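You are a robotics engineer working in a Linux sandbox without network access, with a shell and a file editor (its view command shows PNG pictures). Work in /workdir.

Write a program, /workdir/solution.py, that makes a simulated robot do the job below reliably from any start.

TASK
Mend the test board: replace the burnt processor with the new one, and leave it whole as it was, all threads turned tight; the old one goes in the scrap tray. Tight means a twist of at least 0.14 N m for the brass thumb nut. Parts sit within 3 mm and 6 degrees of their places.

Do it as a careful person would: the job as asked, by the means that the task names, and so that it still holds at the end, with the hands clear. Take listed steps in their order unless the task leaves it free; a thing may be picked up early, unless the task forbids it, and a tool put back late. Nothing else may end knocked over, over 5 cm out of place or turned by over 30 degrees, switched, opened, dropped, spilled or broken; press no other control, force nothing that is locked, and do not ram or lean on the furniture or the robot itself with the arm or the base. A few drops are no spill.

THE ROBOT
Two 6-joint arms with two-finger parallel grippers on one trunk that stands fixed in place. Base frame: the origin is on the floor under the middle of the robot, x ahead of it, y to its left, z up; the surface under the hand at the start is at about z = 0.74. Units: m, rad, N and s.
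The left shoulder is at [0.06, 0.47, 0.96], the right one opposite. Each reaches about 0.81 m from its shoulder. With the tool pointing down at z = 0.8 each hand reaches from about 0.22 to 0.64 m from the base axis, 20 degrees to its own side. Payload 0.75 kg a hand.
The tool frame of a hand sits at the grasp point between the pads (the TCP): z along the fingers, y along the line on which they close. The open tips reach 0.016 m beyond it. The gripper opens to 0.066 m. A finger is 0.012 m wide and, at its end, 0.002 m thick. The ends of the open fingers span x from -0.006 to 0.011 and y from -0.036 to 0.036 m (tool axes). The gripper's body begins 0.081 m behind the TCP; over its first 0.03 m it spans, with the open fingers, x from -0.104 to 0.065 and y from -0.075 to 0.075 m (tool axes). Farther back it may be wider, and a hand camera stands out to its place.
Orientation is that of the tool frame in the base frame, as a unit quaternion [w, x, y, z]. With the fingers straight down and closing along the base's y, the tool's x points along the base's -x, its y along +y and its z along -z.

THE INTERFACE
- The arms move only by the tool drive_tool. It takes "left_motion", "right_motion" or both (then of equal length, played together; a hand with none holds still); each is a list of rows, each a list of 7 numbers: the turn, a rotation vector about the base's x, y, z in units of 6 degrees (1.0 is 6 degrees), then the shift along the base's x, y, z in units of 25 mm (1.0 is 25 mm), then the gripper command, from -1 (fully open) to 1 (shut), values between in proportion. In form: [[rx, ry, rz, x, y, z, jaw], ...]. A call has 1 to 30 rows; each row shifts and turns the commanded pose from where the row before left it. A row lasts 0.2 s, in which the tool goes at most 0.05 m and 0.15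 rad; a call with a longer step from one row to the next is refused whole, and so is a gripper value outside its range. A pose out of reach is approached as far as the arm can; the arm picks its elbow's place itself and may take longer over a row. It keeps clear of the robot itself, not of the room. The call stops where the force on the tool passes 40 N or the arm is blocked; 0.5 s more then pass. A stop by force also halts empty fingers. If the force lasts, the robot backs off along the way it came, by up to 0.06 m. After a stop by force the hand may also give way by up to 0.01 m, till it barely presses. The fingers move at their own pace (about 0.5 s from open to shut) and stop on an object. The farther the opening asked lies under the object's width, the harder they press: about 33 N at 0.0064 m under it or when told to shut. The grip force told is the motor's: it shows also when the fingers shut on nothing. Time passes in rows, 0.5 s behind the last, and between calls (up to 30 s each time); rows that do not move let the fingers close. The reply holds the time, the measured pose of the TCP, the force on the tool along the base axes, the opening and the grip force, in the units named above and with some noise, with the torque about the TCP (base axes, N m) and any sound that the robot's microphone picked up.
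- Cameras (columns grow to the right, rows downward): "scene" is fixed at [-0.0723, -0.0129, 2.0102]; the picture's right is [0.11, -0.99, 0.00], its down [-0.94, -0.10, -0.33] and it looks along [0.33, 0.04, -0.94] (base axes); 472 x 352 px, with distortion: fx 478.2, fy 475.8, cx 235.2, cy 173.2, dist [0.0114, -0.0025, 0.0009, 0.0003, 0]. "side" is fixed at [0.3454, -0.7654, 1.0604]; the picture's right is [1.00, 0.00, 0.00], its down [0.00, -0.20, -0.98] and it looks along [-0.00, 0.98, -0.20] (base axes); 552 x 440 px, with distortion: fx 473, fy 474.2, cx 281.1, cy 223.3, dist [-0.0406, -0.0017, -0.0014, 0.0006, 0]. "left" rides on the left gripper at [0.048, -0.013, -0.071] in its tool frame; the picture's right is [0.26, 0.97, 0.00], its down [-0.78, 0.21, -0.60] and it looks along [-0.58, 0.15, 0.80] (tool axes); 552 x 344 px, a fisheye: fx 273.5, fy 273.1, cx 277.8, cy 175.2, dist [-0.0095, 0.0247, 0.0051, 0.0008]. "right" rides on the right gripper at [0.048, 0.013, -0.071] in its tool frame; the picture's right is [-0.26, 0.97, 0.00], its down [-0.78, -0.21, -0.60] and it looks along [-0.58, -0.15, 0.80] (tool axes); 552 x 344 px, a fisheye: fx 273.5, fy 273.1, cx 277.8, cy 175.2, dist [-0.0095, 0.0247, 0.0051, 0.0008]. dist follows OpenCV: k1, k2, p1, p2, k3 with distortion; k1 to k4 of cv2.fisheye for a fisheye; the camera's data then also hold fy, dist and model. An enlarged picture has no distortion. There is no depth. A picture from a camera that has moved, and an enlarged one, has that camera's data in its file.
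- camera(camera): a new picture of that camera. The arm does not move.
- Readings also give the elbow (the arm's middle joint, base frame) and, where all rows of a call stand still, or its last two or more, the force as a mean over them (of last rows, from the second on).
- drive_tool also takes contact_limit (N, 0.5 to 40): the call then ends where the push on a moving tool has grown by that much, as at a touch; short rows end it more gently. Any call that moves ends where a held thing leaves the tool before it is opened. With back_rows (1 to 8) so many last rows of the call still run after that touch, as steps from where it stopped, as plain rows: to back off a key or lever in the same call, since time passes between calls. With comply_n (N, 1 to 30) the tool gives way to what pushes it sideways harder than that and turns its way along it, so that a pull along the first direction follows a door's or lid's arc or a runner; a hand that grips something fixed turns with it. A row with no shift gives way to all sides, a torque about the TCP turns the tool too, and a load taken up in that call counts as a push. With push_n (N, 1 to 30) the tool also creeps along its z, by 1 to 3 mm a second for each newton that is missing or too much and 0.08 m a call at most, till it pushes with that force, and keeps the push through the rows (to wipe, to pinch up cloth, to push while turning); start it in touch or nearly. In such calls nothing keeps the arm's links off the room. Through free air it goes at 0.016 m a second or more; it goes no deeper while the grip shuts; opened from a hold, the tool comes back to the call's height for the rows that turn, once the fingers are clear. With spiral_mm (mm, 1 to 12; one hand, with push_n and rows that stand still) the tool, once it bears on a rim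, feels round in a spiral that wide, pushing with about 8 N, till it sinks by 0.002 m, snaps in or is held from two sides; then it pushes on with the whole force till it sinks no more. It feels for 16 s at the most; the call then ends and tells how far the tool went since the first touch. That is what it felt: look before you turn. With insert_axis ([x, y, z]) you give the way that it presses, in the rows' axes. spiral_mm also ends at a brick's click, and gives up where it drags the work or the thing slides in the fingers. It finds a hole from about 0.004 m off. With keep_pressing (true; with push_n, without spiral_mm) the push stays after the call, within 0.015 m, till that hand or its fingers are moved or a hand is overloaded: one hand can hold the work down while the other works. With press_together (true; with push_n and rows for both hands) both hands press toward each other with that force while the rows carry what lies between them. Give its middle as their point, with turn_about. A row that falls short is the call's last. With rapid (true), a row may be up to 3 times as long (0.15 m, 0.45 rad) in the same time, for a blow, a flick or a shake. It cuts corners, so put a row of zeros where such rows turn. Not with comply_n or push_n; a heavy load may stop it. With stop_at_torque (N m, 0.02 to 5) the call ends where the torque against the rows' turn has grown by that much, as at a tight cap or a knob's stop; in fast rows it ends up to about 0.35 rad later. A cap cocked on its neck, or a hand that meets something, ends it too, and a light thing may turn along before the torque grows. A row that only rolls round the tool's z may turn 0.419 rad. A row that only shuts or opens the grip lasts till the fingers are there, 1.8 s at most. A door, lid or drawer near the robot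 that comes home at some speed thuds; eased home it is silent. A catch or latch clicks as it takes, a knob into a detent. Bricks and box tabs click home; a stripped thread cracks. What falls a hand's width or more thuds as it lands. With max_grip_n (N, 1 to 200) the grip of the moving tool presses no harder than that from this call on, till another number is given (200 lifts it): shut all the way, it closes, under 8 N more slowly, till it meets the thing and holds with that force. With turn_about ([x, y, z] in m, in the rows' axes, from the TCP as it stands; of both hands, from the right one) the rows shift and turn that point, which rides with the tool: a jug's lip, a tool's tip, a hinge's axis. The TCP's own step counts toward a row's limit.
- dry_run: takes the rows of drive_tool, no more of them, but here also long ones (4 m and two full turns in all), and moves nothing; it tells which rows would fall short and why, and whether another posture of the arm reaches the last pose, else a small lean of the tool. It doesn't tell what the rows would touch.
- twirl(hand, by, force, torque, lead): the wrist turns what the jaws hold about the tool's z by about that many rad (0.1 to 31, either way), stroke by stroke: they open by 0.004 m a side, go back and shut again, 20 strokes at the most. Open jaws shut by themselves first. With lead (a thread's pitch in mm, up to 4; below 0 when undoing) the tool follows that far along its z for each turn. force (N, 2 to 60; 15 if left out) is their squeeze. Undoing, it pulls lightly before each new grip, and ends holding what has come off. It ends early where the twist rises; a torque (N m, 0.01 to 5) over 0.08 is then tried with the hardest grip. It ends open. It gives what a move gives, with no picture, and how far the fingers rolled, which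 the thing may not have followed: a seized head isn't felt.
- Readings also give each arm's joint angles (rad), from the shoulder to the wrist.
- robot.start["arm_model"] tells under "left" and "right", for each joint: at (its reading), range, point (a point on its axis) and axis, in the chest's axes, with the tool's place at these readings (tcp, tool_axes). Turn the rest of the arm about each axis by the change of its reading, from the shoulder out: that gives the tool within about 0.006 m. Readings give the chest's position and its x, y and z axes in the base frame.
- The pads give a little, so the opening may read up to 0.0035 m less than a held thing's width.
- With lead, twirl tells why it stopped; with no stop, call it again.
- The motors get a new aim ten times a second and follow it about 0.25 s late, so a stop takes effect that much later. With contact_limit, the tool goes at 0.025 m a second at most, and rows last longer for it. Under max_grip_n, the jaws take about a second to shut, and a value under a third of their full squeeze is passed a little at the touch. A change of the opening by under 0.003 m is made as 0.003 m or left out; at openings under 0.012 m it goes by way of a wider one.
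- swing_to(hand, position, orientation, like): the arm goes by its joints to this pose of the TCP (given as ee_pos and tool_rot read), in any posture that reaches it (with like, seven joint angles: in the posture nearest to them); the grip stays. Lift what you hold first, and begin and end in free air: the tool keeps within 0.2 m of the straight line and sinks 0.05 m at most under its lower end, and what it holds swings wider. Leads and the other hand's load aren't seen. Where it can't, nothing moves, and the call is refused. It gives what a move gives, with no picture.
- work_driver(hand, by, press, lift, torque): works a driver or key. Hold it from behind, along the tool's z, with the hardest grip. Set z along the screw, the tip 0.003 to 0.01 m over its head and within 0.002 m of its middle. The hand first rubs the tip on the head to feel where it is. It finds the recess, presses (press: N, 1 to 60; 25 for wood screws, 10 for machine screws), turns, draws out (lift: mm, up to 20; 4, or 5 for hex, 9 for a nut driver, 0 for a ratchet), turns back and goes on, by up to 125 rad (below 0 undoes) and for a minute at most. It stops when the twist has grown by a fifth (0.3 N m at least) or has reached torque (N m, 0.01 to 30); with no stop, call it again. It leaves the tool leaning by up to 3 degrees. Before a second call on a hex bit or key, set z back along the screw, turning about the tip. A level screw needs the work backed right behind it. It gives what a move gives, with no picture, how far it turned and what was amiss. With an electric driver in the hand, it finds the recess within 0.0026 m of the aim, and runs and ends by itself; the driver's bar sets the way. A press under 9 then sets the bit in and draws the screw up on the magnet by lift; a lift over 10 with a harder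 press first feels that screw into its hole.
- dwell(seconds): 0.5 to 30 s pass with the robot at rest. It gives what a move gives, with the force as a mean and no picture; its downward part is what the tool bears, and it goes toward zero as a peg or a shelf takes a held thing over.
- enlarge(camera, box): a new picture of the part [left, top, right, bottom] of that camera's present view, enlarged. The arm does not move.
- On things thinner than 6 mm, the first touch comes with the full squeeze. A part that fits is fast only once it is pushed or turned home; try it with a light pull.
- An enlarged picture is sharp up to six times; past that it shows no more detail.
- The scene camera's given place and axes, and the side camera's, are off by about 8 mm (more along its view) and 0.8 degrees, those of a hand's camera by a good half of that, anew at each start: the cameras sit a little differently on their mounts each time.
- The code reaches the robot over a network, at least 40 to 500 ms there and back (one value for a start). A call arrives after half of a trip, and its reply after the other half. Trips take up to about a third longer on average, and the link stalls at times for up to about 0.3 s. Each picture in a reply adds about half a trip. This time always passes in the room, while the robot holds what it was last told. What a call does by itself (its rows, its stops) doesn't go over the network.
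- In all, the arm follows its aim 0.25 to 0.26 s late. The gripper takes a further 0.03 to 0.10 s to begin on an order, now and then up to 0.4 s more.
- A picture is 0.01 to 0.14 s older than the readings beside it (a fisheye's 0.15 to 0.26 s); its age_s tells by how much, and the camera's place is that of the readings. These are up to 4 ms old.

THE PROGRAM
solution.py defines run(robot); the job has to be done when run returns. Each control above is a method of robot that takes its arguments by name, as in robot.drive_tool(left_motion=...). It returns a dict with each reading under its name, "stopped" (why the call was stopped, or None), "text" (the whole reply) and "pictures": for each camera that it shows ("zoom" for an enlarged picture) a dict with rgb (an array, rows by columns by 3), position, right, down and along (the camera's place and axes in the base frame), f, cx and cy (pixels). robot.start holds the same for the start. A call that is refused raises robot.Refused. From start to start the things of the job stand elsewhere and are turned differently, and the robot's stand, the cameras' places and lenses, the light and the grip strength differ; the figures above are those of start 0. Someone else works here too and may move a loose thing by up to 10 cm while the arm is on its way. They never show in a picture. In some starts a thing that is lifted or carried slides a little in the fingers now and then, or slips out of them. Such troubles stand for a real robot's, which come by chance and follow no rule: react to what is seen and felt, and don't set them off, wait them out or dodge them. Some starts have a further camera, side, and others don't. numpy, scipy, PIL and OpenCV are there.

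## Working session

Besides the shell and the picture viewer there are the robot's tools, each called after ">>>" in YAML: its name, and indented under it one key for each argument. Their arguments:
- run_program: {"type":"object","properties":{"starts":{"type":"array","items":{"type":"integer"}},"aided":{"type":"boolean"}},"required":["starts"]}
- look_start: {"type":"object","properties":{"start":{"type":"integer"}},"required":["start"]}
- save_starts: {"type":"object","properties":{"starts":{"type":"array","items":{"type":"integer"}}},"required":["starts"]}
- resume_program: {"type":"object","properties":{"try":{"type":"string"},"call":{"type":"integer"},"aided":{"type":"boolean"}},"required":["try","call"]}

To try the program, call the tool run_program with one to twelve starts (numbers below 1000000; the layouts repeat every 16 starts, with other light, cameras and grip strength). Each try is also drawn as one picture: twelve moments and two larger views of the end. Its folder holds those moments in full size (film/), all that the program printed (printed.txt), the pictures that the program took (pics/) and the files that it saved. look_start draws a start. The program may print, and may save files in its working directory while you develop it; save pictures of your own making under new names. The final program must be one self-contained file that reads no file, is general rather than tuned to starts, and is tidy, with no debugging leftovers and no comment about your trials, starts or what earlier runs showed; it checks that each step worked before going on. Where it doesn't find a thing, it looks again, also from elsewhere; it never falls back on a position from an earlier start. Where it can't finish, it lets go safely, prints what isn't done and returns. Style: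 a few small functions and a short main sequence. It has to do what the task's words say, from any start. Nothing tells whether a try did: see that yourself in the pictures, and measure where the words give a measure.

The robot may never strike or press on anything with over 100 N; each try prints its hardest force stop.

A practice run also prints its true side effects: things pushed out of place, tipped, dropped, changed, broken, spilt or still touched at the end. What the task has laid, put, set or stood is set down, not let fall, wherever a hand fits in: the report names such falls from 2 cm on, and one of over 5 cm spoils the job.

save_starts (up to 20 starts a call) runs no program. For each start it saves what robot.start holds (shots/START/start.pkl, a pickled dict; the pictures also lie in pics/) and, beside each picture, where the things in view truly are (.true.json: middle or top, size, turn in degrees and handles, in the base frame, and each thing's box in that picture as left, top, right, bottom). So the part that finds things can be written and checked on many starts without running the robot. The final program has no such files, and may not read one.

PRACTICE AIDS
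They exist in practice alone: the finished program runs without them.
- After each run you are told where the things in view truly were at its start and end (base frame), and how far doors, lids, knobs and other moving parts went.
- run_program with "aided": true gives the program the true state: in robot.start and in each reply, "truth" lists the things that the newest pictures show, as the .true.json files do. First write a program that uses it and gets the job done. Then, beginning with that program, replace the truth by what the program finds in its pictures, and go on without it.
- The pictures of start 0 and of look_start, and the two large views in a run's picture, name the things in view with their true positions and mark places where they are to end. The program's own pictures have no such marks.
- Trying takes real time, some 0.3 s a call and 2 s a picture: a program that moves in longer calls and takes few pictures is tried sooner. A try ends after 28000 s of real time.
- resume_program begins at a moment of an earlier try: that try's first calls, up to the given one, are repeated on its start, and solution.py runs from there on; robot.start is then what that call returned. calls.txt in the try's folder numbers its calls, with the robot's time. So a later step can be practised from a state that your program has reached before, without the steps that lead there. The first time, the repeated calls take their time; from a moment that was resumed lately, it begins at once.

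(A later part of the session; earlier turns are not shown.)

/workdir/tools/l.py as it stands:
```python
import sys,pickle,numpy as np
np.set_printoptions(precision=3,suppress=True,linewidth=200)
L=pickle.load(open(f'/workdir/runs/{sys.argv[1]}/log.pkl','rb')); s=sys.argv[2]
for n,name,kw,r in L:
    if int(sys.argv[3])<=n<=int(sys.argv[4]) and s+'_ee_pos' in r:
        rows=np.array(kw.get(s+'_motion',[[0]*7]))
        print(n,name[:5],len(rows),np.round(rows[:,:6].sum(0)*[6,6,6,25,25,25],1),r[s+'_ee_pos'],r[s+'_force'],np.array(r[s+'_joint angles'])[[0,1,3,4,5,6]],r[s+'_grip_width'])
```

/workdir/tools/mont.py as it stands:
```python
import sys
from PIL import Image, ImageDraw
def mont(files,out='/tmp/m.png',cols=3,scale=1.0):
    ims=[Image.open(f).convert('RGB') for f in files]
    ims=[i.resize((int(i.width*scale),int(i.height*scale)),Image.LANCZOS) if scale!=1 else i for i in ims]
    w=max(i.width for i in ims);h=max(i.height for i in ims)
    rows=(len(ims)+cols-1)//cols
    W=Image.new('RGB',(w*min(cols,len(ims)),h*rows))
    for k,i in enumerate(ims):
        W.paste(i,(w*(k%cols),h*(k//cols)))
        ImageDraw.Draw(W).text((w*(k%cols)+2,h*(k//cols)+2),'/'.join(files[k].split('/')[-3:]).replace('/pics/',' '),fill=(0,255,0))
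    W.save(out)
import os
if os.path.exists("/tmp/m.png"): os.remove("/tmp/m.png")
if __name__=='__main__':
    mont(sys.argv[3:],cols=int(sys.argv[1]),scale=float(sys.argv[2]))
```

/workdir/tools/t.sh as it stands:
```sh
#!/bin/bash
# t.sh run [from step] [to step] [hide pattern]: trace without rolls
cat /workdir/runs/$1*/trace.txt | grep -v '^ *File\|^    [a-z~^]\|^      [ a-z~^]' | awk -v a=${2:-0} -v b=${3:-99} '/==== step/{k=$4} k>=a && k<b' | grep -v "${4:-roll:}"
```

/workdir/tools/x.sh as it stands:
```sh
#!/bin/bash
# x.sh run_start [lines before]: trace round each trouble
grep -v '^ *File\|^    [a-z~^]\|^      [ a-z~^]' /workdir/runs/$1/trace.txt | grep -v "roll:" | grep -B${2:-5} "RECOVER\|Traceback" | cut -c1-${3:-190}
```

```bash
cd /workdir; cat exp/stretch.py; cut -c1-220 runs/042_start6/trace.txt | head -50; ls exp
```

```text
def experiment(robot):
    job = Job(robot); h = job.hands[0]; g = job.hands[1]; g.swing(g.solve(g.resting_place()))
    def rep(tag, goal):
        m = gap(h.pose(), h.reaching(goal)); q = h.joints; a = h.aim.copy()
        h.read(robot.dwell(seconds=1.0))
        tr(f'{tag:6s} miss {m[3:]/MM} lag {(a-q)[[1,2,4]]*1000} drift {(h.joints-q)[[1,2,4]]*1000} F{np.array(h.reply["left_force"])}')
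    for bend in (0.75, 0.62, 0.52, 0.42):
        h.limits[2, 0] = bend
        goal = downward(0.46, 0.0, 0.90, 2.0)
        h.swing(h.solve(goal)); tr('BEND', bend, h.lean_for(goal) / DEG, h.joints * 100); rep('swing', goal)
        try:
            for k in range(2):
                h.travel(raised(goal, -0.02)); rep('travel', raised(goal, -0.02))
                h.move(raised(goal, -0.04), 0.008); rep('move', raised(goal, -0.04))
                h.trim(raised(goal, -0.037)); rep('trim', raised(goal, -0.037))
                h.sink(raised(goal, -0.055)); rep('sink', raised(goal, -0.055))
                h.relax(); rep('relax', raised(goal, -0.055))
                h.move(goal, 0.008); rep('up', goal)
        except Trouble as t: tr(t)
   2 BEND 0.75 13.398437499999998 [ 86.8  85.4  75.4   0.  129.4 285.3]
   3 swing  miss [-2.2 -0.4  7.3] lag [-10.5  -9.3  -6.8] drift [ 1.8 -3.7  1.2] F[-5.1  5.1  1. ]
   6 travel miss [-1.1  0.7 -0.8] lag [-22.9  -7.2   1.1] drift [ 0.3  1.2 -1.4] F[  9.5 -11.5   1.3]
   8 move   miss [-1.5  2.5 -4.7] lag [ -5.8 -12.5   4.5] drift [-1.1  3.4 -2.3] F[-7.6  8.8  1.4]
  14 trim: missed [-1.8  2.1  3.5]
  15 trim   miss [ 0.3 -0.3  3.8] lag [-21.5  -1.3  -2.2] drift [-0.9  2.1 -1.8] F[-1.2  0.2 -0.3]
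  25 sink: -2.2,1.6,17.8 -1.4,0.9,14.6 -1.5,0.8,6.7 -1.4,0.8,5.6 1.3,-0.9,5.3 1.2,-0.7,3.6 0.7,-0.3,2.8 0.8,-0.3,2.6 1.4,-0.7,2.4 0.7,0.0,-1.8 F3.6
  26 sink   miss [ 2.6 -2.3 -1.5] lag [-12.1   1.1  -5.8] drift [0.7 1.4 0.4] F[ 2.  -2.9  3.3]
  28 relax  miss [ 2.8 -2.3 -1.8] lag [-20.6 -10.8  -1.7] drift [ 1.  -2.7  1.7] F[-3.   3.9 -0.4]
  30 up     miss [-0.1  1.9 -2.9] lag [-36.3 -14.7  12.2] drift [-2.1  1.8  5.9] F[ 2.9 -3.  -4.2]
  33 travel miss [ 1.1 -1.   1.7] lag [-23.6  -2.5  -2.3] drift [-0.5  0.9 -0.4] F[ 1.4 -1.7 -0.9]
  35 move   miss [ 1.7 -1.1  1.9] lag [-11.7   1.3  -4. ] drift [-1.   3.3 -2.3] F[-1.2  1.   2.2]
  43 trim: missed [-2.1  2.3 -0.9]
  44 trim   miss [-0.  -0.1 -0.6] lag [-26.5  -2.2  -8.9] drift [-1.8  0.  -0.1] F[-6.7  7.2 -3. ]
  50 sink: -2.5,2.7,12.3 -1.6,1.4,7.3 -1.1,1.2,6.2 0.1,-0.3,3.0 0.4,-0.6,2.8 0.1,-0.4,0.3 F4.1
  51 sink   miss [ 2.  -2.7  0.6] lag [ -8.2 -11.5   5.2] drift [ 1.9 -2.4  3. ] F[ 2.7 -3.4  2.9]
  53 relax  miss [ 1.5 -1.7 -0.2] lag [-23.3 -10.7   2. ] drift [-0.8  1.  -0.8] F[ 3.  -2.7  0. ]
  55 up     miss [-0.2  1.1 -1.3] lag [-43.9  -1.2   6.1] drift [ 2.1 -4.9  6.8] F[ 15.5 -15.9  -1.4]
  56 BEND 0.62 10.859375 [ 86.3  91.7  62.8   0.1 139.2 286.4]
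  57 swing  miss [1.1 0.1 7.5] lag [ -9.7 -12.7   3.1] drift [-0.5  0.8 -1.7] F[-11.6  15.3  -2.4]
  60 travel miss [ 0.8 -2.2  0.2] lag [-29.2  -2.8  -7. ] drift [ 0.5 -1.9  1.4] F[ 3.6 -4.  -0.2]
  62 move   miss [ 0.7 -1.9 -0.1] lag [-13.9  -1.    0.9] drift [1.1 0.  0.9] F[ 2.4 -3.   3.5]
  66 trim: missed [-1.8  1.5  1. ]
  67 trim   miss [-0.2 -0.4  1.2] lag [-23.5  -2.5  -5.1] drift [ 1.  -2.7  1.6] F[-5.1  7.8 -1.1]
  74 sink: -1.9,1.4,15.5 -2.5,2.0,11.0 -1.5,0.7,7.9 0.3,-1.2,7.8 0.4,-1.2,6.2 1.6,-0.5,4.9 1.0,0.7,0.9 F2.2
  75 sink   miss [ 2.5 -1.   1.1] lag [-16.    6.5  -8.2] drift [-2.   7.9 -5.4] F[ 3.  -4.7  2.5]
  77 relax  miss [ 2.8 -1.8  0.5] lag [-24.3  -5.3   0.3] drift [ 0.4 -1.5  1.1] F[-3.6  3.7 -1.8]
  79 up     miss [-1.5  0.9 -1.2] lag [-28.3 -28.8  20.6] drift [-2.   3.2 -1.2] F[ 15.6 -18.1  -0.2]
  82 travel miss [-0.9  1.4 -1.4] lag [-24.5  -7.5   1.1] drift [ 2.8 -4.   3.7] F[ 10.5 -12.2   0.9]
  84 move   miss [ 1.2 -2.2 -3.8] lag [-23.    4.7  -5.8] drift [ 1.9  3.3 -1.4] F[ 7.7 -9.   1.1]
  88 trim: missed [-2.2  1.9 -0.4]
  89 trim   miss [-0.6  0.  -0.2] lag [-21.1 -19.4   5.5] drift [ 1.5 -4.   2.5] F[ 0.2 -0.8 -1.2]
  93 sink: -3.0,2.4,10.5 -2.3,2.1,6.1 0.1,-0.7,2.6 -0.6,0.1,-1.1 F0.6
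  94 sink   miss [ 0.9 -1.6 -0.9] lag [-25.    5.5  -6.7] drift [-0.5  1.3 -0.8] F[ 1.6 -1.2  1.1]
  96 relax  miss [ 2.3 -1.6  1.4] lag [-22.   -7.2  -3.1] drift [ 0.2 -0.4 -0.4] F[ 2.4 -2.7  0.3]
  98 up     miss [-1.7  1.3  0.5] lag [-36.9 -12.6   6.8] drift [ 0.5 -1.6  3.6] F[ 16.2 -18.9  -1. ]
  99 BEND 0.52 9.3359375 [ 86.5  96.7  52.8   0.2 147.3 286.4]
 100 swing  miss [-0.4 -0.1  7.2] lag [ -9.8 -15.    1.6] drift [  8.3 -20.8  12.5] F[-12.6  14.6  -1.9]
 103 travel miss [-0.6  1.4 -7.8] lag [-23.8  -9.5   2.7] drift [-4.3  8.  -6.2] F[-2.5  2.9 -2.1]
 105 move   miss [-2.1  1.5 -7.9] lag [-16.5   1.2  -8.6] drift [ 2.2 -4.1  1.8] F[-12.   15.5   0.2]
 110    xx trim: the left hand is held back
 110 the left hand is held back
 111 BEND 0.42 8.2421875 [ 86.5 102.5  41.7   0.  155.5 286.7]
 112 swing  miss [-0.6  1.   5.9] lag [-13.7  -6.9  -6.3] drift [  4.6 -14.1   5.7] F[-11.1  13.2  -2. ]
 115 travel miss [-2.2  1.8 -2.8] lag [-29.1  14.1 -16.3] drift [-1.  6. -5.] F[ 8.5 -9.6  1.3]
 117 move   miss [ -1.8   1.9 -10.2] lag [-14.4   3.8  -7.7] drift [ 1.9 -4.2  2.2] F[-11.8  13.8  -0.1]
 123 trim: missed [-1.1  0.9  6.9]
 124 trim   miss [ 0.  -0.4  7. ] lag [ -9.1 -17.9   5.1] drift [ 1.1 -2.1  1. ] F[-7.   8.9 -0.1]
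 126 sink: -1.7,1.6,19.8 0.4,-0.7,25.6 F-1.2
 127 sink   miss [ 1.4 -1.9 25.7] lag [-46.3  18.5 -17.4] drift [-2.9 12.2 -7.4] F[ 16.1 -18.2  -1.1]
e1.py
e10.py
e11.py
e12.py
e13.py
e2.py
e3.py
e4.py
e5.py
e6.py
e7.py
e8.py
e9.py
full.py
geom.py
lib.py
lid.py
nut2.py
nutpics.py
stretch.py
twist.py
```

```bash
cd /workdir; for s in 12 2; do echo "=== $s"; tools/x.sh 044_start$s 8 230 | head -20; done; echo === 13;  tools/x.sh 044_start13 7 230 | head -22; echo === 10; tools/x.sh 044_start10 7 230 | head -27
```

```text
=== 12
 388 find: burnt processor [-0.5  0.  19. ] y-0.0 t0.0 T:(0,0,19 y0 t0)
 389 find: burnt processor [-0.2  0.  19. ] y-0.0 t0.0 T:(0,0,19 y0 t0)
 390 set_aside: burnt processor [-142.     7.5    0. ] y-0.0 t0.0
 395 fit: burnt processor [-0.2 -0.  19.9] y0.1 t0.4 d[-0.2  0.2  0.9] m0.96 T:(0,0,19 y0 t0)
 400 fit: burnt processor [-0.2 -0.1 19.7] y0.2 t0.1 d[ 0.1 -0.1 -0.3] m0.74 T:(0,0,19 y0 t0)
 408 sink: -2.6,3.0,8.8 -0.8,1.1,8.3 -1.4,2.2,4.7 -0.6,0.8,4.1 -0.3,0.7,4.0 -0.2,0.7,3.9 F12.8
 408 lower: l [-0.3 -2.4 36.1] y-89.8 t179.2 F[-6.5  7.1 12.8] w35.5 g2.1 off [-0.2  0.7 -1.1]
 409    xx close_on: the fingers missed the burnt processor
 409 #### RECOVER the fingers missed the burnt processor
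=== 2
 372 find: burnt processor [ 0.  -0.3 19. ] y-0.0 t0.0 T:(0,0,19 y0 t0)
 373 find: burnt processor [ 0.  0. 19.] y-0.0 t0.0 T:(0,0,19 y0 t0)
 374 set_aside: burnt processor [-145.    0.    0.] y-0.0 t0.0
 379 fit: burnt processor [-0.4  0.2 20.9] y0.2 t0.9 d[-0.4  0.   1.9] m0.98 T:(0,0,19 y0 t0)
 384 fit: burnt processor [-0.3  0.  20. ] y0.5 t0.7 d[ 0.1 -0.2 -0.9] m0.99 T:(0,0,19 y0 t0)
 397 sink: -0.0,0.9,12.3 -0.3,0.3,10.0 -1.0,0.6,6.5 -1.3,0.9,4.2 -0.2,-0.2,4.1 -0.1,-0.2,4.1 -0.0,-0.2,4.1 F17.1
 397 lower: l [ 2.6 -0.1 36.7] y0.6 t179.9 F[-2.6  2.3 17.1] w35.5 g0.7 off [-0.  -0.2 -0.9]
 398    xx close_on: the fingers missed the burnt processor
 398 #### RECOVER the fingers missed the burnt processor
--
 706 regrip: z39.33
 727 fit: left nut [-0.1 60.1 39.2] y0.1 t0.1 d[-0.1  0.1  1.2] m0.89 T:(0,60,38 y153 t0) (-131,97,0 y158 t0)
 727 ==== step 8
 731 find: right nut [-131.    97.4    0.2] y-0.1 t0.0 T:(0,60,38 y153 t0) (-131,97,0 y158 t0)
 732 find: right nut [-131.    97.4    0.2] y-0.1 t0.0 T:(0,60,38 y153 t0) (-131,97,0 y158 t0)
 733 set_aside: right nut [-131.5   51.     0. ] y-0.0 t0.0
 738 fit: right nut [-131.9   96.9    0.5] y-0.0 t0.5 d[-2.1 -0.1  0.3] m0.98 T:(0,60,38 y153 t0) (-131,97,0 y158 t0)
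 743 fit: right nut [-131.9   96.9    0.5] y-0.0 t0.0 d[0. 0. 0.] m0.00 T:(0,60,38 y153 t0) (-152,9,-4 y92 t90)
 743 #### RECOVER the right nut is not as it should be
=== 13
 361 check_hold: [ 3.2  0.1 31.5] tilt [ 0.4 -0. ]
 365 fit: finned block [ 17.9 195.2  50.7] y0.3 t9.6 d[ 5.4  0.9 -0.2] m0.57 T:(13,194,45 y0 t1)
 365 check_hold: [ 4.   5.5 31.7] tilt [-0.5 -9.6]
 367 fit: finned block [ 17.2 194.2   9.3] y0.4 t0.6 d[0.3 0.5 0.1] m0.52 T:(14,193,0 y1 t10)
 367 check_hold: [ 4.5  5.7 31.5] tilt [ -0.9 -10.2]
 371 sink: 1.7,0.4,15.1 1.9,0.4,14.9 1.7,0.1,13.9 1.3,0.3,13.5 F26.7
 371    xx lower: something is in the way at the finned block
 371 #### RECOVER something is in the way at the finned block
--
 502 check_hold: [ 3.3  0.3 18.6] tilt [-1.   0.7]
 512 sink: 0.2,0.3,13.2 -0.6,1.0,10.4 -1.4,1.8,8.1 1.1,-0.7,7.0 -0.0,-0.8,5.1 0.0,-0.7,4.9 0.1,-0.8,4.6 F13.1
 512 lower: l [-0.3 -3.8 36.2] y-89.0 t178.4 F[-4.8  3.9 13.1] w27.7 g33.2 off [ 0.1 -0.8 -1.4]
 517 fit: new processor [-0.  -0.2 19.1] y0.4 t0.7 d[-0.  -0.2  0.1] m0.86 T:(0,0,19 y0 t0)
 517 ==== step 6
 521 find: finned block [  9.9 193.7   0. ] y0.7 t0.0 T:(10,193,0 y1 t0)
 522    xx set_aside: there is no room for the finned block
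 522 #### RECOVER there is no room for the finned block
 523 find: finned block [  9.9 193.7   0. ] y0.7 t0.0 T:(10,193,0 y1 t0)
 524    xx set_aside: there is no room for the finned block
 524 #### RECOVER there is no room for the finned block
 525 find: finned block [  9.9 193.7   0. ] y0.7 t0.0 T:(10,193,0 y1 t0)
 526    xx set_aside: there is no room for the finned block
=== 10
 439 sink: 1.1,0.2,8.9 0.7,0.2,6.8 0.5,-0.1,5.3 0.5,-0.9,5.2 0.6,-1.1,5.0 0.8,-1.3,4.7 F13.1
 439 lower: l [-167.5  -23.4   17.5] y-90.0 t179.0 F[-4.3  8.1 13.1] w27.8 g33.3 off [ 0.8 -1.3 -1.3]
 446 find: burnt processor [-166.2  -23.4    0. ] y-0.0 t0.0 T:(-166,-23,0 y0 t0)
 447 set_aside: burnt processor [-187. -168.    0.] y-0.0 t0.0
 464 calibrate: right [ 0.3  0.1 -0.1 -2.5  0.9  0.6] [ 3.5 10.6  0.4  0.1  0.1 -0. ]
 469 fit: burnt processor [-166.5  -22.8   -0.2] y-0.1 t0.8 d[-0.1  0.2 -0.2] m1.00 T:(-166,-23,0 y0 t0)
 474 fit: burnt processor [-166.5  -22.8   -0.2] y-0.1 t0.0 d[0. 0. 0.] m0.00 T:(-139,26,0 y1 t0)
 474 #### RECOVER the burnt processor is not as it should be
--
 659 fit: finned block [ -1.9 191.4   1.3] y-0.3 t0.4 d[ 0.5 -0.4  1.8] m1.00 T:(-2,192,0 y0 t0)
 678 sink: -0.8,0.3,20.3 -1.4,0.7,18.0 -0.8,0.4,14.2 -0.1,-0.4,13.4 0.6,-0.5,12.4 0.3,-0.3,10.4 0.9,-0.7,9.8 1.2,-0.9,7.4 0.6,0.2,5.5 0.2,0.2,4.1 -0.0,0.1,1.7 -0.0,0.0,-0.2 F4.1
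 678 lower: l [ -1.9 189.   33.1] y-90.2 t179.3 F[ 1.4 -0.1  4.1] w65.9 g0.1 off [-0.   0.  -0.2]
 679 close_on: l [ -2.2 188.8  32.9] y-90.7 t179.3 F[-4.2  2.6  5.7] w57.2 g32.7
 681 fit: finned block [ -1.8 191.3  50.7] y-0.4 t0.5 d[-0.2 -0.4 -0.4] m0.94 T:(-1,192,50 y0 t0)
 681 check_hold: [ 2.5 -0.2 32.1] tilt [0.2 0.5]
 682 fit: clamp bar [ -1.7 192.1  56.4] y-0.9 t0.6 d[ 0.1  0.7 -0.3] m0.43 T:(-1,192,56 y-1 t0)
 682 #### RECOVER the clamp bar is not as it should be
--
 805 check_hold: [-0.2 -0.1 26. ] tilt [0.2 0.5]
 809 fit: left nut [-0.4 62.9 60. ] y0.2 t0.2 d[-0.  -0.  -0.1] m0.96 T:(0,63,59 y146 t1) (-155,137,0 y16 t0)
 809 check_hold: [-0.1 -0.1 26. ] tilt [0.  0.5]
 814 fit: left nut [-0.6 60.8 54. ] y129.5 t0.7 d[-0.   0.1  0. ] m0.94 T:(0,63,48 y-84 t1) (-155,137,0 y16 t0)
 814 check_hold: [-0.2 -0.1 26. ] tilt [0.3 0.5]
 823 sink: -1.4,0.7,10.9 -1.2,0.6,10.8 -1.0,0.5,10.8 -1.0,0.5,10.8 F12.3
 823    xx lower: something is in the way at the left nut
 823 #### RECOVER something is in the way at the left nut
--
```

```bash
cd /workdir; tools/t.sh 044_start4 2 5 | cut -c1-200 | sed -n '/^ 30[0-9]/,$p' | head -40;  tools/t.sh 044_start4 8 9 | cut -c1-220 | head -24; echo ...; tools/t.sh 044_start4 8 9 | cut -c1-220 | tail -22
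```

```text
 303 fit: right nut [ -0.2 -60.3  42.8] y-0.1 t0.6 d[-0.2 -0.3 -0.4] m0.97 T:(-118,139,0 y164 t0) (0,-60,42 y191 t0)
 310 close_on: l [  0.  -60.6  70.6] y142.7 t179.2 F[-2.4  3.7  0.4] w20.2 g32.1
 310 regrip: z42.99
 313 lifts: True l [ -0.1 -60.4  75.8] y114.8 t178.9 F[ 6.  -8.4 -5.5] w20.2 g32.3
 315 fit: right nut [ -0.9 -60.5  62.8] y0.2 t1.7 d[-0.9  0.1 -0.5] m0.95 T:(-118,139,0 y164 t0) (0,-60,62 y162 t2)
 315 check_hold: [-0.2  0.1 27.8] tilt [ 0.5 -0.1]
 316    !! [drive_tool] stopped in row 14 (left hand): the held thing left the tool; the commanded pose is now the
 317    xx drive: stopped in row 14 (left hand): the held thing left the tool; the commanded pose is now the measured one
 317 #### RECOVER stopped in row 14 (left hand): the held thing left the tool; the commanded pose is now the measured 
 329 find: right nut [-144.5   60.8   21. ] y0.2 t180.0 T:(-118,139,0 y164 t0) (-144,62,0 y215 t180)
 330 set_aside: right nut [-157.  123.    0.] y-0.0 t0.0
 330 ==== step 3
 331 find: finned block [-0.5 -1.  23. ] y-0.0 t0.0 T:(0,0,23 y0 t0)
 332 set_aside: finned block [  0.5 195.    0. ] y-0.0 t0.0
 337 fit: finned block [-0.  -0.5 23.4] y0.1 t0.8 d[0.1 0.1 0.4] m0.96 T:(0,0,23 y0 t0)
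 342 fit: finned block [-0.1 -0.6 23.5] y0.1 t0.8 d[-0.1 -0.1  0.1] m0.88 T:(0,0,23 y0 t0)
 361 sink: -0.8,0.9,21.7 -0.8,0.9,19.2 -0.3,-0.1,17.2 -0.2,-0.0,16.3 -0.1,-0.2,14.3 -0.2,-0.3,12.1 -0.0,0.1,9.8 0.1,-0.3,7.9 0.3,-0.3,5.9 -0.4,0.2,4.1 -0.8,0.8,1.1 1.3,0.5,0.3 F2.3
 361 lower: l [ 1.2 -2.6 55.8] y-89.9 t179.6 F[ 2.7 -1.9  2.3] w66.1 g0.1 off [1.3 0.5 0.3]
 362 close_on: l [ 0.5 -2.7 55. ] y-89.9 t179.6 F[ 2.4 -2.8  7.7] w57.2 g31.6
 364 fit: finned block [-0.4  0.4 47. ] y-0.0 t0.3 d[ 0.   0.4 -0.7] m0.80 T:(-1,1,47 y0 t0)
 364 check_hold: [ 2.5  0.  32.2] tilt [0.5 0. ]
 368 fit: finned block [ -0.8 197.9  48.8] y-0.3 t0.4 d[ 0.1 -0.1 -0. ] m0.79 T:(-1,198,48 y0 t1)
 368 check_hold: [ 2.5  0.1 32.2] tilt [ 0.5 -0.1]
 370 fit: finned block [ -2.6 195.8   6.3] y0.3 t0.7 d[-0.1  0.1  0.1] m0.86 T:(-3,196,5 y0 t1)
 370 check_hold: [ 2.6  0.  32.1] tilt [0.5 0.1]
 375 sink: -3.7,1.3,8.4 -1.1,-0.4,6.7 -0.6,-0.3,6.0 -0.5,-0.2,5.9 -0.3,-0.1,5.7 F14.8
 375 lower: l [  0.1 192.   31.8] y-90.0 t179.7 F[-7.9  4.1 14.8] w57.2 g32.2 off [-0.3 -0.1 -0.3]
 378 ==== step 4
 382 find: scrap tray [   5.5 -204.     0. ] y-19.2 t0.0 T:(5,-204,0 y251 t0)
 383 find: burnt processor [-0.3  0.  19. ] y-0.0 t0.0 T:(0,0,19 y0 t0)
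 384 find: burnt processor [ 0.  0. 19.] y-0.0 t0.0 T:(0,0,19 y0 t0)
 385 set_aside: burnt processor [-143.5    0.     0. ] y-0.0 t0.0
 390 fit: burnt processor [-0.3  0.1 20.5] y0.2 t1.0 d[-0.3 -0.1  1.5] m0.99 T:(0,0,19 y0 t0)
 395 fit: burnt processor [-0.3 -0.1 20. ] y0.4 t0.7 d[ 0.  -0.2 -0.4] m0.98 T:(0,0,19 y0 t0)
 405 sink: -2.1,1.3,10.4 -3.8,2.7,4.2 -1.1,0.9,4.1 -1.0,0.7,4.1 -0.9,0.5,4.0 -0.9,0.4,4.0 -0.8,-0.2,4.3 F18.1
 405 lower: l [ 1.9 -0.3 36.9] y0.3 t179.6 F[-10.2   9.   18.1] w35.8 g2.4 off [-0.8 -0.2 -0.7]
 406 close_on: l [ 2.4 -0.5 36.7] y0.3 t179.6 F[-3.8  2.8 19.8] w27.9 g31.7
 408 fit: burnt processor [ 0.7 -1.1 50.1] y-0.1 t1.9 d[ 0.9 -0.  -0.7] m0.96 T:(1,0,50 y0 t0)
 408 check_hold: [ 1.9 -0.  17.3] tilt [-2.2 -0.4]
 410    !! [swing_to] stopped (left hand): the held thing left the tool; the commanded pose is now the measured  stopped (left hand)=the held thing left the tool; the commanded pose is now the measure
 769 ==== step 8
 773 find: right nut [-144.5   60.8   21. ] y0.2 t180.0 T:(0,60,38 y-75 t0) (-144,62,0 y215 t180)
 774 turning_place: [-85. 144.   0.] y30.0 t0.0
 779 fit: right nut [-144.4   61.5   18.3] y-0.3 t174.2 d[ 0.3  0.1 -2.7] m0.38 T:(0,60,38 y-75 t0) (-144,62,0 y215 t180)
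 784 fit: right nut [-146.1   60.5   23.3] y-0.0 t176.0 d[-1.8 -1.   5. ] m0.56 T:(0,60,38 y-75 t0) (-144,62,0 y215 t180)
 805 sink: -0.9,-0.2,28.9 -1.4,0.7,27.6 -0.9,0.6,25.3 -0.3,0.8,22.7 1.6,-0.8,20.6 1.0,-0.0,18.5 0.6,-0.3,17.3 0.3,-0.2,15.4 -0.4,0.9,13.0 -1.0,0.5,11.5 -1.2,0.8,9.0 -0.1,-1.0,6.6 0.4,0.1,4.8 0.0,0.3,2.8 -0.2,0.1,1.0 -0.0
 805 lower: l [-143.    60.4   16.5] y-0.1 t175.8 F[-3.   3.7 13.7] w34.6 g0.1 off [-0.  -0.1 -4.1]
 806 close_on: l [-143.5   58.    16.3] y-0.1 t175.5 F[-1.8  1.1 10.8] w20.3 g31.5
 808 fit: right nut [-146.9   57.4   89.2] y0.1 t176.2 d[-0.9 -0.5  1.1] m0.45 T:(0,60,38 y-75 t0) (-144,59,64 y217 t180)
 808 check_hold: [ 2.9 -0.5 -8.4] tilt [0.8 0.7]
 812 fit: right nut [-85.9 144.6  90.2] y29.7 t179.1 d[-0.4 -0.4  0.5] m0.47 T:(0,60,38 y-75 t0) (-84,146,63 y247 t176)
 812 check_hold: [ 3.5 -0.6 -8.9] tilt [-0.5  0.7]
 814 fit: right nut [-84.8 144.1  32.7] y30.3 t179.9 d[-0.1 -0.1  0.2] m0.48 T:(0,60,38 y-75 t0) (-83,146,5 y247 t175)
 814 check_hold: [ 3.6 -0.7 -9. ] tilt [-0.6  0.8]
 819 sink: -0.8,0.9,10.3 -0.2,0.5,8.2 0.6,-0.1,8.0 1.1,-0.6,7.4 1.2,-0.7,7.0 F19.2
 819 lower: l [-81.1 145.5  17.2] y30.3 t178.9 F[-5.8  5.4 19.2] w20.3 g31.8 off [ 1.2 -0.7  1. ]
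 822 #### RECOVER the left arm does not reach its goal
 830 find: right nut [-81.6 139.5  26.2] y30.2 t180.0 T:(0,60,38 y-75 t0) (-80,142,0 y252 t180)
 831 turning_place: [-85. 186.   0.] y30.0 t0.0
 836 fit: right nut [-80.7 142.3  19.7] y30.5 t174.0 d[ 0.9  1.1 -6.5] m0.40 T:(0,60,38 y-75 t0) (-80,142,0 y252 t180)
 841 fit: right nut [-81.6 140.3  23.9] y30.4 t175.3 d[-0.9 -1.9  4.2] m0.54 T:(0,60,38 y-75 t0) (-80,142,0 y252 t180)
 862 sink: -1.0,0.5,31.2 -0.5,-0.1,28.8 -0.8,-0.0,25.7 -0.6,0.1,23.8 1.5,-0.8,23.0 1.4,-0.4,20.8 0.7,0.3,18.7 0.3,0.1,16.8 0.3,0.2,14.9 0.0,0.2,12.8 -1.2,-0.4,10.0 -1.2,0.3,7.9 0.9,-0.4,6.6 -0.1,0.6,3.3 -0.5,1.0,1.9 -0.3
 862 lower: l [-79.  142.7  18. ] y30.4 t175.2 F[-5.6  5.3 18.3] w35.1 g0.0 off [-0.1  0.7 -3.2]
 863 close_on: l [-77.8 140.   17.4] y30.4 t175.3 F[-3.1  1.7 13. ] w20.2 g32.1
...
 982 fit: right nut [-85.  186.5  32.6] y30.0 t179.8 d[-0.  -0.   0.1] m0.47 T:(0,60,38 y-75 t0) (-83,187,4 y254 t175)
 982 check_hold: [ 3.5 -0.9 -8.2] tilt [-0.1  1.7]
 987 sink: -1.2,0.8,11.2 -0.8,0.7,9.2 1.0,-0.7,8.8 1.2,-0.8,8.6 1.3,-1.4,7.8 F20.8
 987 lower: l [-81.  186.9  18.1] y30.4 t177.4 F[-7.3  4.7 20.8] w20.2 g31.6 off [ 1.3 -1.4  1.8]
 990 #### RECOVER the left arm does not reach its goal
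 998 find: right nut [-83.4 181.5  26.3] y30.0 t180.0 T:(0,60,38 y-75 t0) (-82,185,0 y256 t180)
 999 turning_place: [-85. 144.   0.] y30.0 t0.0
1004 fit: right nut [-82.6 184.7  23.8] y30.1 t179.4 d[ 0.7  0.8 -2.5] m0.48 T:(0,60,38 y-75 t0) (-82,185,0 y256 t180)
1009 fit: right nut [-82.2 184.7  23.1] y30.7 t179.3 d[ 0.4 -0.  -0.6] m0.55 T:(0,60,38 y-75 t0) (-82,185,0 y256 t180)
1029 sink: -0.2,0.2,30.4 -0.7,0.1,27.1 -0.4,0.9,25.5 -0.9,1.1,22.7 -0.4,0.6,21.2 0.7,-0.7,18.0 1.3,-1.1,17.9 0.2,-0.5,15.5 0.1,-0.4,13.2 0.6,0.1,11.2 0.5,0.1,9.3 -0.9,0.8,6.9 -1.1,0.9,4.5 -1.2,0.9,2.2 1.2,-1.4,1.6 1.3,-1
1029 lower: l [-78.1 184.7  16.7] y30.5 t179.8 F[-5.   1.7 21.5] w36.7 g1.7 off [ 1.5 -1.5 -3.4]
1030    !! [drive_tool] stopped in row 1 (left hand): the force on the tool passed its limit at 40 N (the readings
1031    xx drive: stopped in row 1 (left hand): the force on the tool passed its limit at 40 N (the readings are from after the stop); the commanded pose is now the measured one
1031    xx close_on: stopped in row 1 (left hand): the force on the tool passed its limit at 40 N (the readings are from after the stop); the commanded pose is now the measured one
1031 #### RECOVER stopped in row 1 (left hand): the force on the tool passed its limit at 40 N (the readings are from 
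1039 find: right nut [-82.6 181.7  23. ] y30.7 t180.0 T:(0,60,38 y-75 t0) (-82,184,0 y256 t180)
1040 turning_place: [-85. 144.   0.] y30.0 t0.0
1045 fit: right nut [-81.4 184.7  18. ] y31.4 t174.9 d[ 0.8  0.9 -5. ] m0.34 T:(0,60,38 y-75 t0) (-82,184,0 y256 t180)
1045 #### RECOVER the right nut is not as it should be
1045 Traceback (most recent call last):
<run_path>.Trouble: the right nut is not as it should be
```

```bash
cd /workdir; python3 tools/l.py 044_start12 left 407 412;  python3 tools/l.py 044_start2 left 396 401; cat tools/fits.py; tools/t.sh 044_start10 7 8 | cut -c1-200 | sed -n '/^ 80[0-9]/,$p' | head -22; python3 tools/fits.py 044_start10 682 809 814; cp /tmp/m.png /tmp/m1.png; python3 tools/fits.py 044_start13 361 365 367;  cp /tmp/m.png /tmp/m2.png; python3 tools/mont.py 1 1 /tmp/m1.png /tmp/m2.png
```

```text
407 drive 1 [ 0. -0.  0.  0. -0. -2.] [0.4121, 0.1105, 0.7772] [-11.5, 12.3, 10.9] [ 0.794  0.754  1.384  0.005  0.997 -0.771] 0.0355
408 drive 1 [ 0. -0.  0.  0. -0. -2.] [0.4122, 0.1105, 0.7771] [-6.5, 7.1, 12.8] [ 0.794  0.754  1.384  0.005  0.997 -0.771] 0.0355
409 drive 1 [0. 0. 0. 0. 0. 0.] [0.4107, 0.1102, 0.7771] [-8.8, 8.7, 16.2] [ 0.796  0.754  1.384  0.007  1.    -0.773] 0.0319
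410 drive 1 [-0.9 -0.9 -0.1  1.1 -2.6 12.5] [0.4105, 0.1103, 0.7772] [3.8, -3.5, 5.4] [ 0.796  0.752  1.389  0.007  0.997 -0.771] 0.0319
411 drive 1 [0. 0. 0. 0. 0. 0.] [0.411, 0.1102, 0.7787] [3.2, -2.9, 0.7] [ 0.796  0.749  1.389  0.007  0.993 -0.771] 0.0468
412 drive 5 [-0.2 -0.3 -0.2  0.5  0.4 31.2] [0.4114, 0.11, 0.7983] [0.0, -0.2, -6.6] [ 0.796  0.712  1.382  0.007  1.037 -0.771] 0.0468
396 drive 1 [ 0. -0.  0.  0.  0. -2.] [0.4658, 0.2152, 0.7762] [-5.4, 4.0, 12.6] [0.559 0.709 1.477 0.005 0.988 0.567] 0.0355
397 drive 1 [ 0. -0.  0.  0.  0. -2.] [0.4659, 0.2152, 0.7762] [-2.6, 2.3, 17.1] [0.559 0.709 1.478 0.005 0.988 0.567] 0.0355
398 drive 1 [0. 0. 0. 0. 0. 0.] [0.4664, 0.2171, 0.7763] [-5.6, 4.7, 18.7] [0.555 0.707 1.48  0.005 0.988 0.567] 0.0319
399 drive 1 [-0.8 -1.4  0.3  6.1 -1.2 12.6] [0.4663, 0.217, 0.7762] [-4.8, 2.9, 6.0] [0.555 0.709 1.48  0.005 0.988 0.565] 0.0319
400 drive 1 [0. 0. 0. 0. 0. 0.] [0.4661, 0.217, 0.7767] [-3.4, 2.4, -0.1] [0.555 0.707 1.478 0.005 0.99  0.565] 0.0469
401 drive 5 [ 0.   0.1 -0.1 -0.4  0.1 30.3] [0.4663, 0.2168, 0.7968] [1.3, -0.4, -6.4] [0.555 0.668 1.473 0.007 1.033 0.564] 0.0469
# fits.py run idx... : draw fits
import sys
exec(open('/workdir/tools/devlib.py').read())
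CL={'left nut':Nut,'right nut':Nut,'finned block':Block,'scrap tray':Tray,'clamp bar':Bar}
def draw(e,pose=None,size=400):
    v=mkview(e['view']); im=np.ascontiguousarray(v.rgb.astype(np.uint8)); c=CL.get(e['name'],Chip); c=c.__new__(c); c.pose=e['guess']
    for p,col in ((e['guess'],(0,128,255)),(e['pose'] if pose is None else pose,(255,0,255))):
        for f in c.faces: cv2.polylines(im,[cv2.convexHull((v.project(carry(p,f))*8).astype(np.int32))],True,col,1,cv2.LINE_AA,3)
    for h in e['args'][2]: cv2.polylines(im,[cv2.convexHull(np.clip(v.project(h),-3000,3000).astype(np.int32))],True,(0,255,0),1)
    im=cv2.resize(im,None,fx=size/max(im.shape),fy=size/max(im.shape),interpolation=cv2.INTER_AREA); cv2.putText(im,f"{e['n']} m{e['match']:.2f}",(3,14),0,.5,(0,255,0)); return im
if __name__=='__main__':
    V=pickle.load(open(glob.glob(f'/workdir/runs/{sys.argv[1]}*/views.pkl')[0],'rb'))
    sel=[V[i] if i<0 else min(V,key=lambda e:abs(e['n']-i)) for i in map(int,sys.argv[2:])]
    show([draw(e) for e in sel],4)
 802 sink: -0.4,-0.2,15.1 -1.1,0.1,12.6 0.6,-0.6,11.6 0.6,-0.1,9.6 0.4,0.1,7.8 0.3,-0.2,5.8 -0.3,-0.4,4.1 -0.1,0.7,1.1 0.5,0.4,-0.3 F4.6
 802 lower: l [-116.7  137.4   26.6] y-0.1 t179.8 F[-0.2  0.3  4.6] w35.9 g0.0 off [ 0.5  0.4 -0.3]
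 803 close_on: l [-116.8  137.5   26.4] y-0.2 t179.9 F[-3.   1.8  5.7] w20.5 g32.8
 805 fit: left nut [-115.9  136.3   63.6] y-0.1 t0.7 d[ 0.7 -0.1 -0.4] m0.98 T:(-116,137,63 y146 t0) (-155,137,0 y16 t0)
 805 check_hold: [-0.2 -0.1 26. ] tilt [0.2 0.5]
 809 fit: left nut [-0.4 62.9 60. ] y0.2 t0.2 d[-0.  -0.  -0.1] m0.96 T:(0,63,59 y146 t1) (-155,137,0 y16 t0)
 809 check_hold: [-0.1 -0.1 26. ] tilt [0.  0.5]
 814 fit: left nut [-0.6 60.8 54. ] y129.5 t0.7 d[-0.   0.1  0. ] m0.94 T:(0,63,48 y-84 t1) (-155,137,0 y16 t0)
 814 check_hold: [-0.2 -0.1 26. ] tilt [0.3 0.5]
 823 sink: -1.4,0.7,10.9 -1.2,0.6,10.8 -1.0,0.5,10.8 -1.0,0.5,10.8 F12.3
 823    xx lower: something is in the way at the left nut
 823 #### RECOVER something is in the way at the left nut
 858 sink: 0.2,0.0,76.0 -0.3,0.6,73.8 -0.6,0.6,71.8 0.1,-0.1,70.4 0.6,-0.2,68.0 -0.2,-0.0,66.4 -0.5,-0.1,65.1 -0.2,-0.3,62.1 -0.0,-0.6,60.1 -0.4,-0.1,58.2 -0.5,0.3,56.5 0.1,-0.1,54.4 0.1,-0.2,53.3 -0.
 867 find: left nut [-132.5   97.1    3.6] y128.9 t0.0 T:(-132,97,0 y-84 t0) (-155,137,0 y16 t0)
 868 find: left nut [-132.5   97.1    3.6] y128.9 t0.0 T:(-132,97,0 y-84 t0) (-155,137,0 y16 t0)
 869 set_aside: left nut [-133.    55.5    0. ] y-0.0 t0.0
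 874 fit: left nut [-132.7   96.8    0.3] y129.2 t0.3 d[-0.7 -0.8 -3.3] m0.98 T:(-132,97,0 y-84 t0) (-155,137,0 y16 t0)
 879 fit: left nut [-132.9   96.7    1.9] y129.4 t0.1 d[-0.1 -0.2  1.6] m0.99 T:(-132,97,0 y-84 t0) (-155,137,0 y16 t0)
 890 sink: -0.7,-0.2,15.5 -0.2,-0.3,13.7 0.2,-0.4,11.3 0.1,-0.3,9.1 0.1,-0.3,6.7 0.4,0.8,4.9 -0.4,1.4,2.3 0.4,0.4,1.4 0.2,0.6,-0.9 F4.6
 890 lower: l [-132.7   97.3   27. ] y39.5 t179.8 F[-1.6  2.7  4.6] w36.5 g0.1 off [ 0.2  0.6 -0.9]
 891 close_on: l [-132.7   96.8   26.8] y39.5 t179.9 F[ 1.  -1.2  5.7] w20.5 g33.4
 893 fit: left nut [-132.1   96.3   63. ] y129.7 t0.7 d[ 0.   0.1 -0.5] m0.95 T:(-131,96,62 y-84 t0) (-155,137,0 y16 t0)
```

View /tmp/m.png

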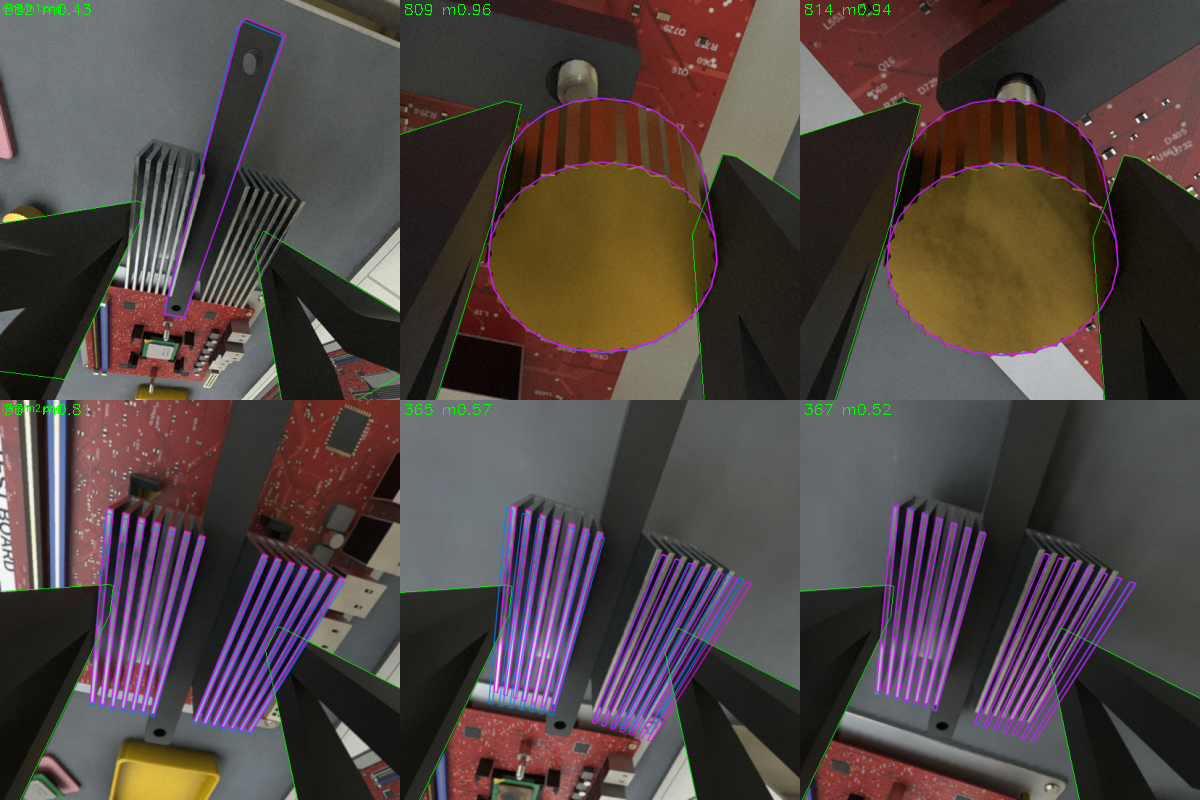

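```bash
cd /workdir; python3 tools/l.py 044_start10 left 806 823; tools/t.sh 044_start10 7 8 | grep "^ 858" | rev | cut -c1-120 | rev; python3 - <<'E'
import pickle
L=pickle.load(open('/workdir/runs/044_start10/log.pkl','rb'))
for n,name,kw,r in L:
    if 806<=n<=826:
        t=[(u['centre'],u['foot_top_z']) for u in r.get('truth') or [] if u['name']=='brass thumb nut']
        print(n,name,r.get('time'),t)
E
```

```text
806 drive 10 [  1.    1.7  -1.2 115.7 -72.8  -9.9] [0.4611, 0.128, 0.8287] [-10.1, 7.3, 0.2] [0.682 0.763 1.176 0.066 1.22  0.634] 0.0205
807 swing 1 [0 0 0 0 0 0] [0.4615, 0.128, 0.8272] [8.5, -6.2, 1.3] [0.682 0.768 1.171 0.065 1.223 0.634] 0.0205
810 drive 7 [  4.2   7.1 129.6  -0.3   0.1   0. ] [0.4604, 0.1278, 0.827] [1.0, -1.6, -3.4] [0.682 0.768 1.173 0.07  1.223 2.892] 0.0205
811 swing 1 [0 0 0 0 0 0] [0.4608, 0.1276, 0.827] [6.9, -5.1, 0.1] [0.682 0.768 1.173 0.07  1.22  2.894] 0.0205
812 drive 1 [ -0.6   1.    0.4  -0.2   2.1 -17. ] [0.4629, 0.1279, 0.8177] [-2.3, 0.8, 2.3] [0.674 0.782 1.178 0.087 1.196 2.88 ] 0.0205
815 drive 1 [-0.7 -0.9 -0.   3.5 -3.3  7.9] [0.4627, 0.1277, 0.8169] [-5.3, 4.6, -1.4] [0.672 0.784 1.178 0.091 1.196 2.88 ] 0.0205
816 drive 1 [-0.1 -0.2  0.2  0.6 -0.3  0. ] [0.4628, 0.1276, 0.8171] [-6.3, 5.1, -1.4] [0.672 0.784 1.176 0.091 1.196 2.88 ] 0.0205
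817 drive 1 [-0.1 -0.1  0.2  0.5 -0.2  0. ] [0.4641, 0.1274, 0.817] [0.0, -0.1, -1.6] [0.674 0.784 1.176 0.087 1.19  2.882] 0.0205
818 drive 1 [ 0.   0.2  0.1 -0.7  0.   0. ] [0.4643, 0.1264, 0.8172] [7.5, -6.3, -1.0] [0.674 0.784 1.176 0.091 1.187 2.882] 0.0205
819 drive 1 [ 0.3  0.2  0.2 -0.8  0.9 -0. ] [0.4629, 0.1275, 0.8166] [-5.1, 5.1, -1.2] [0.674 0.784 1.18  0.091 1.192 2.887] 0.0205
820 drive 1 [  0.9   1.1  -0.1  -3.2   2.8 -14.8] [0.462, 0.1281, 0.8127] [-8.7, 7.0, 4.4] [0.674 0.789 1.185 0.091 1.185 2.887] 0.0205
821 drive 1 [-0.1 -0.3  0.   1.  -0.5 -2. ] [0.4622, 0.128, 0.8126] [-2.1, 1.2, 8.7] [0.674 0.789 1.185 0.091 1.185 2.887] 0.0205
822 drive 1 [ 0. -0.  0.  0.  0. -2.] [0.4624, 0.1279, 0.8126] [-3.4, 2.3, 11.7] [0.674 0.789 1.185 0.091 1.183 2.887] 0.0205
823 drive 1 [ 0. -0.  0.  0.  0. -2.] [0.4624, 0.1279, 0.8126] [-8.6, 8.2, 12.3] [0.674 0.789 1.185 0.091 1.183 2.887] 0.0205
806 drive_tool 858.8 [([0.461, 0.125, 0.811], [0.8, 0.821]), ([0.307, 0.199, 0.75], [0.74, 0.761])]
807 swing_to 859.6 [([0.462, 0.125, 0.809], [0.799, 0.82]), ([0.307, 0.199, 0.75], [0.74, 0.761])]
808 camera None [([0.462, 0.125, 0.809], [0.799, 0.82]), ([0.307, 0.199, 0.75], [0.74, 0.761])]
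809 enlarge None [([0.462, 0.125, 0.809], [0.799, 0.82]), ([0.307, 0.199, 0.75], [0.74, 0.761])]
810 drive_tool 862.2 [([0.46, 0.125, 0.809], [0.798, 0.82]), ([0.307, 0.199, 0.75], [0.74, 0.761])]
811 swing_to 863.0 [([0.46, 0.125, 0.809], [0.798, 0.82]), ([0.307, 0.199, 0.75], [0.74, 0.761])]
812 drive_tool 863.8 [([0.462, 0.125, 0.799], [0.789, 0.81]), ([0.307, 0.199, 0.75], [0.74, 0.761])]
813 camera None [([0.462, 0.125, 0.799], [0.788, 0.809]), ([0.307, 0.199, 0.75], [0.74, 0.761])]
814 enlarge None [([0.462, 0.125, 0.798], [0.788, 0.809]), ([0.307, 0.199, 0.75], [0.74, 0.761])]
815 drive_tool 865.2 [([0.462, 0.124, 0.799], [0.788, 0.809]), ([0.307, 0.199, 0.75], [0.74, 0.761])]
816 drive_tool 866.0 [([0.462, 0.124, 0.799], [0.788, 0.809]), ([0.307, 0.199, 0.75], [0.74, 0.761])]
817 drive_tool 866.8 [([0.463, 0.124, 0.799], [0.788, 0.809]), ([0.307, 0.199, 0.75], [0.74, 0.761])]
818 drive_tool 867.6 [([0.464, 0.123, 0.799], [0.788, 0.81]), ([0.307, 0.199, 0.75], [0.74, 0.761])]
819 drive_tool 868.4 [([0.462, 0.124, 0.798], [0.788, 0.809]), ([0.307, 0.199, 0.75], [0.74, 0.761])]
820 drive_tool 869.2 [([0.461, 0.125, 0.794], [0.784, 0.805]), ([0.307, 0.199, 0.75], [0.74, 0.761])]
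821 drive_tool 870.0 [([0.461, 0.125, 0.794], [0.784, 0.805]), ([0.307, 0.199, 0.75], [0.74, 0.761])]
822 drive_tool 870.7 [([0.461, 0.125, 0.794], [0.784, 0.805]), ([0.307, 0.199, 0.75], [0.74, 0.761])]
823 drive_tool 871.5 [([0.461, 0.125, 0.794], [0.784, 0.805]), ([0.307, 0.199, 0.75], [0.74, 0.761])]
824 drive_tool 872.7 [([0.462, 0.125, 0.809], [0.799, 0.82]), ([0.307, 0.199, 0.75], [0.74, 0.761])]
825 drive_tool 875.1 [([0.331, 0.159, 0.812], [0.801, 0.823]), ([0.307, 0.199, 0.75], [0.74, 0.761])]
826 swing_to 875.9 [([0.33, 0.16, 0.812], [0.801, 0.823]), ([0.307, 0.199, 0.75], [0.74, 0.761])]bash: rev: command not found
bash: rev: command not found
```

```bash
cd /workdir; ls runs/044_start10/pics | head -30 | tr '\n' ' '; ls runs/044_start10/pics/*.png | wc -l; head -12 runs/044_start10/calls.txt | cut -c1-150; python3 - <<'E'
import pickle
L=pickle.load(open('/workdir/runs/044_start10/log.pkl','rb'))
p=[(n,name) for n,name,kw,r in L if name in('camera','enlarge')]; print(len(p),p[:12])
E
cat runs/044_start10/pics/00[2-3]_*.json | head -c 900; du -sh runs; df -h /workdir | tail -1
```

```text
000_left.json 000_left.png 000_right.json 000_right.png 000_scene.json 000_scene.png 000_side.json 000_side.png 003_scene.json 003_scene.png 004_zoom.json 004_zoom.png 005_zoom.json 005_zoom.png 006_zoom.json 006_zoom.png 007_zoom.json 007_zoom.png 008_zoom.json 008_zoom.png 009_zoom.json 009_zoom.png 010_zoom.json 010_zoom.png 011_zoom.json 011_zoom.png 016_zoom.json 016_zoom.png 018_zoom.json 018_zoom.png 377
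1 2.0 s swing_to
2 3.8 s swing_to
3 3.9 s camera
4 4.0 s enlarge
5 4.1 s enlarge
6 4.2 s enlarge
7 4.3 s enlarge
8 4.4 s enlarge
9 4.6 s enlarge
10 4.8 s enlarge
11 4.9 s enlarge
12 8.0 s drive_tool
373 [(3, 'camera'), (4, 'enlarge'), (5, 'enlarge'), (6, 'enlarge'), (7, 'enlarge'), (8, 'enlarge'), (9, 'enlarge'), (10, 'enlarge'), (11, 'enlarge'), (15, 'enlarge'), (17, 'enlarge'), (20, 'camera')]
{"position": [0.145, -0.0455, 1.725], "right": [0.2843, -0.9587, 0.0], "down": [-0.925, -0.2743, -0.2629], "along": [0.2521, 0.0748, -0.9648], "f": 368.2, "cx": 235.2, "cy": 173.2, "fy": 366.4, "dist": [0.0114, -0.0025, 0.0009, 0.0003, 0], "model": "radial", "age_s": 0.049}3.2G	runs
/dev/vda        252G  4.8G   77G   6% /
```

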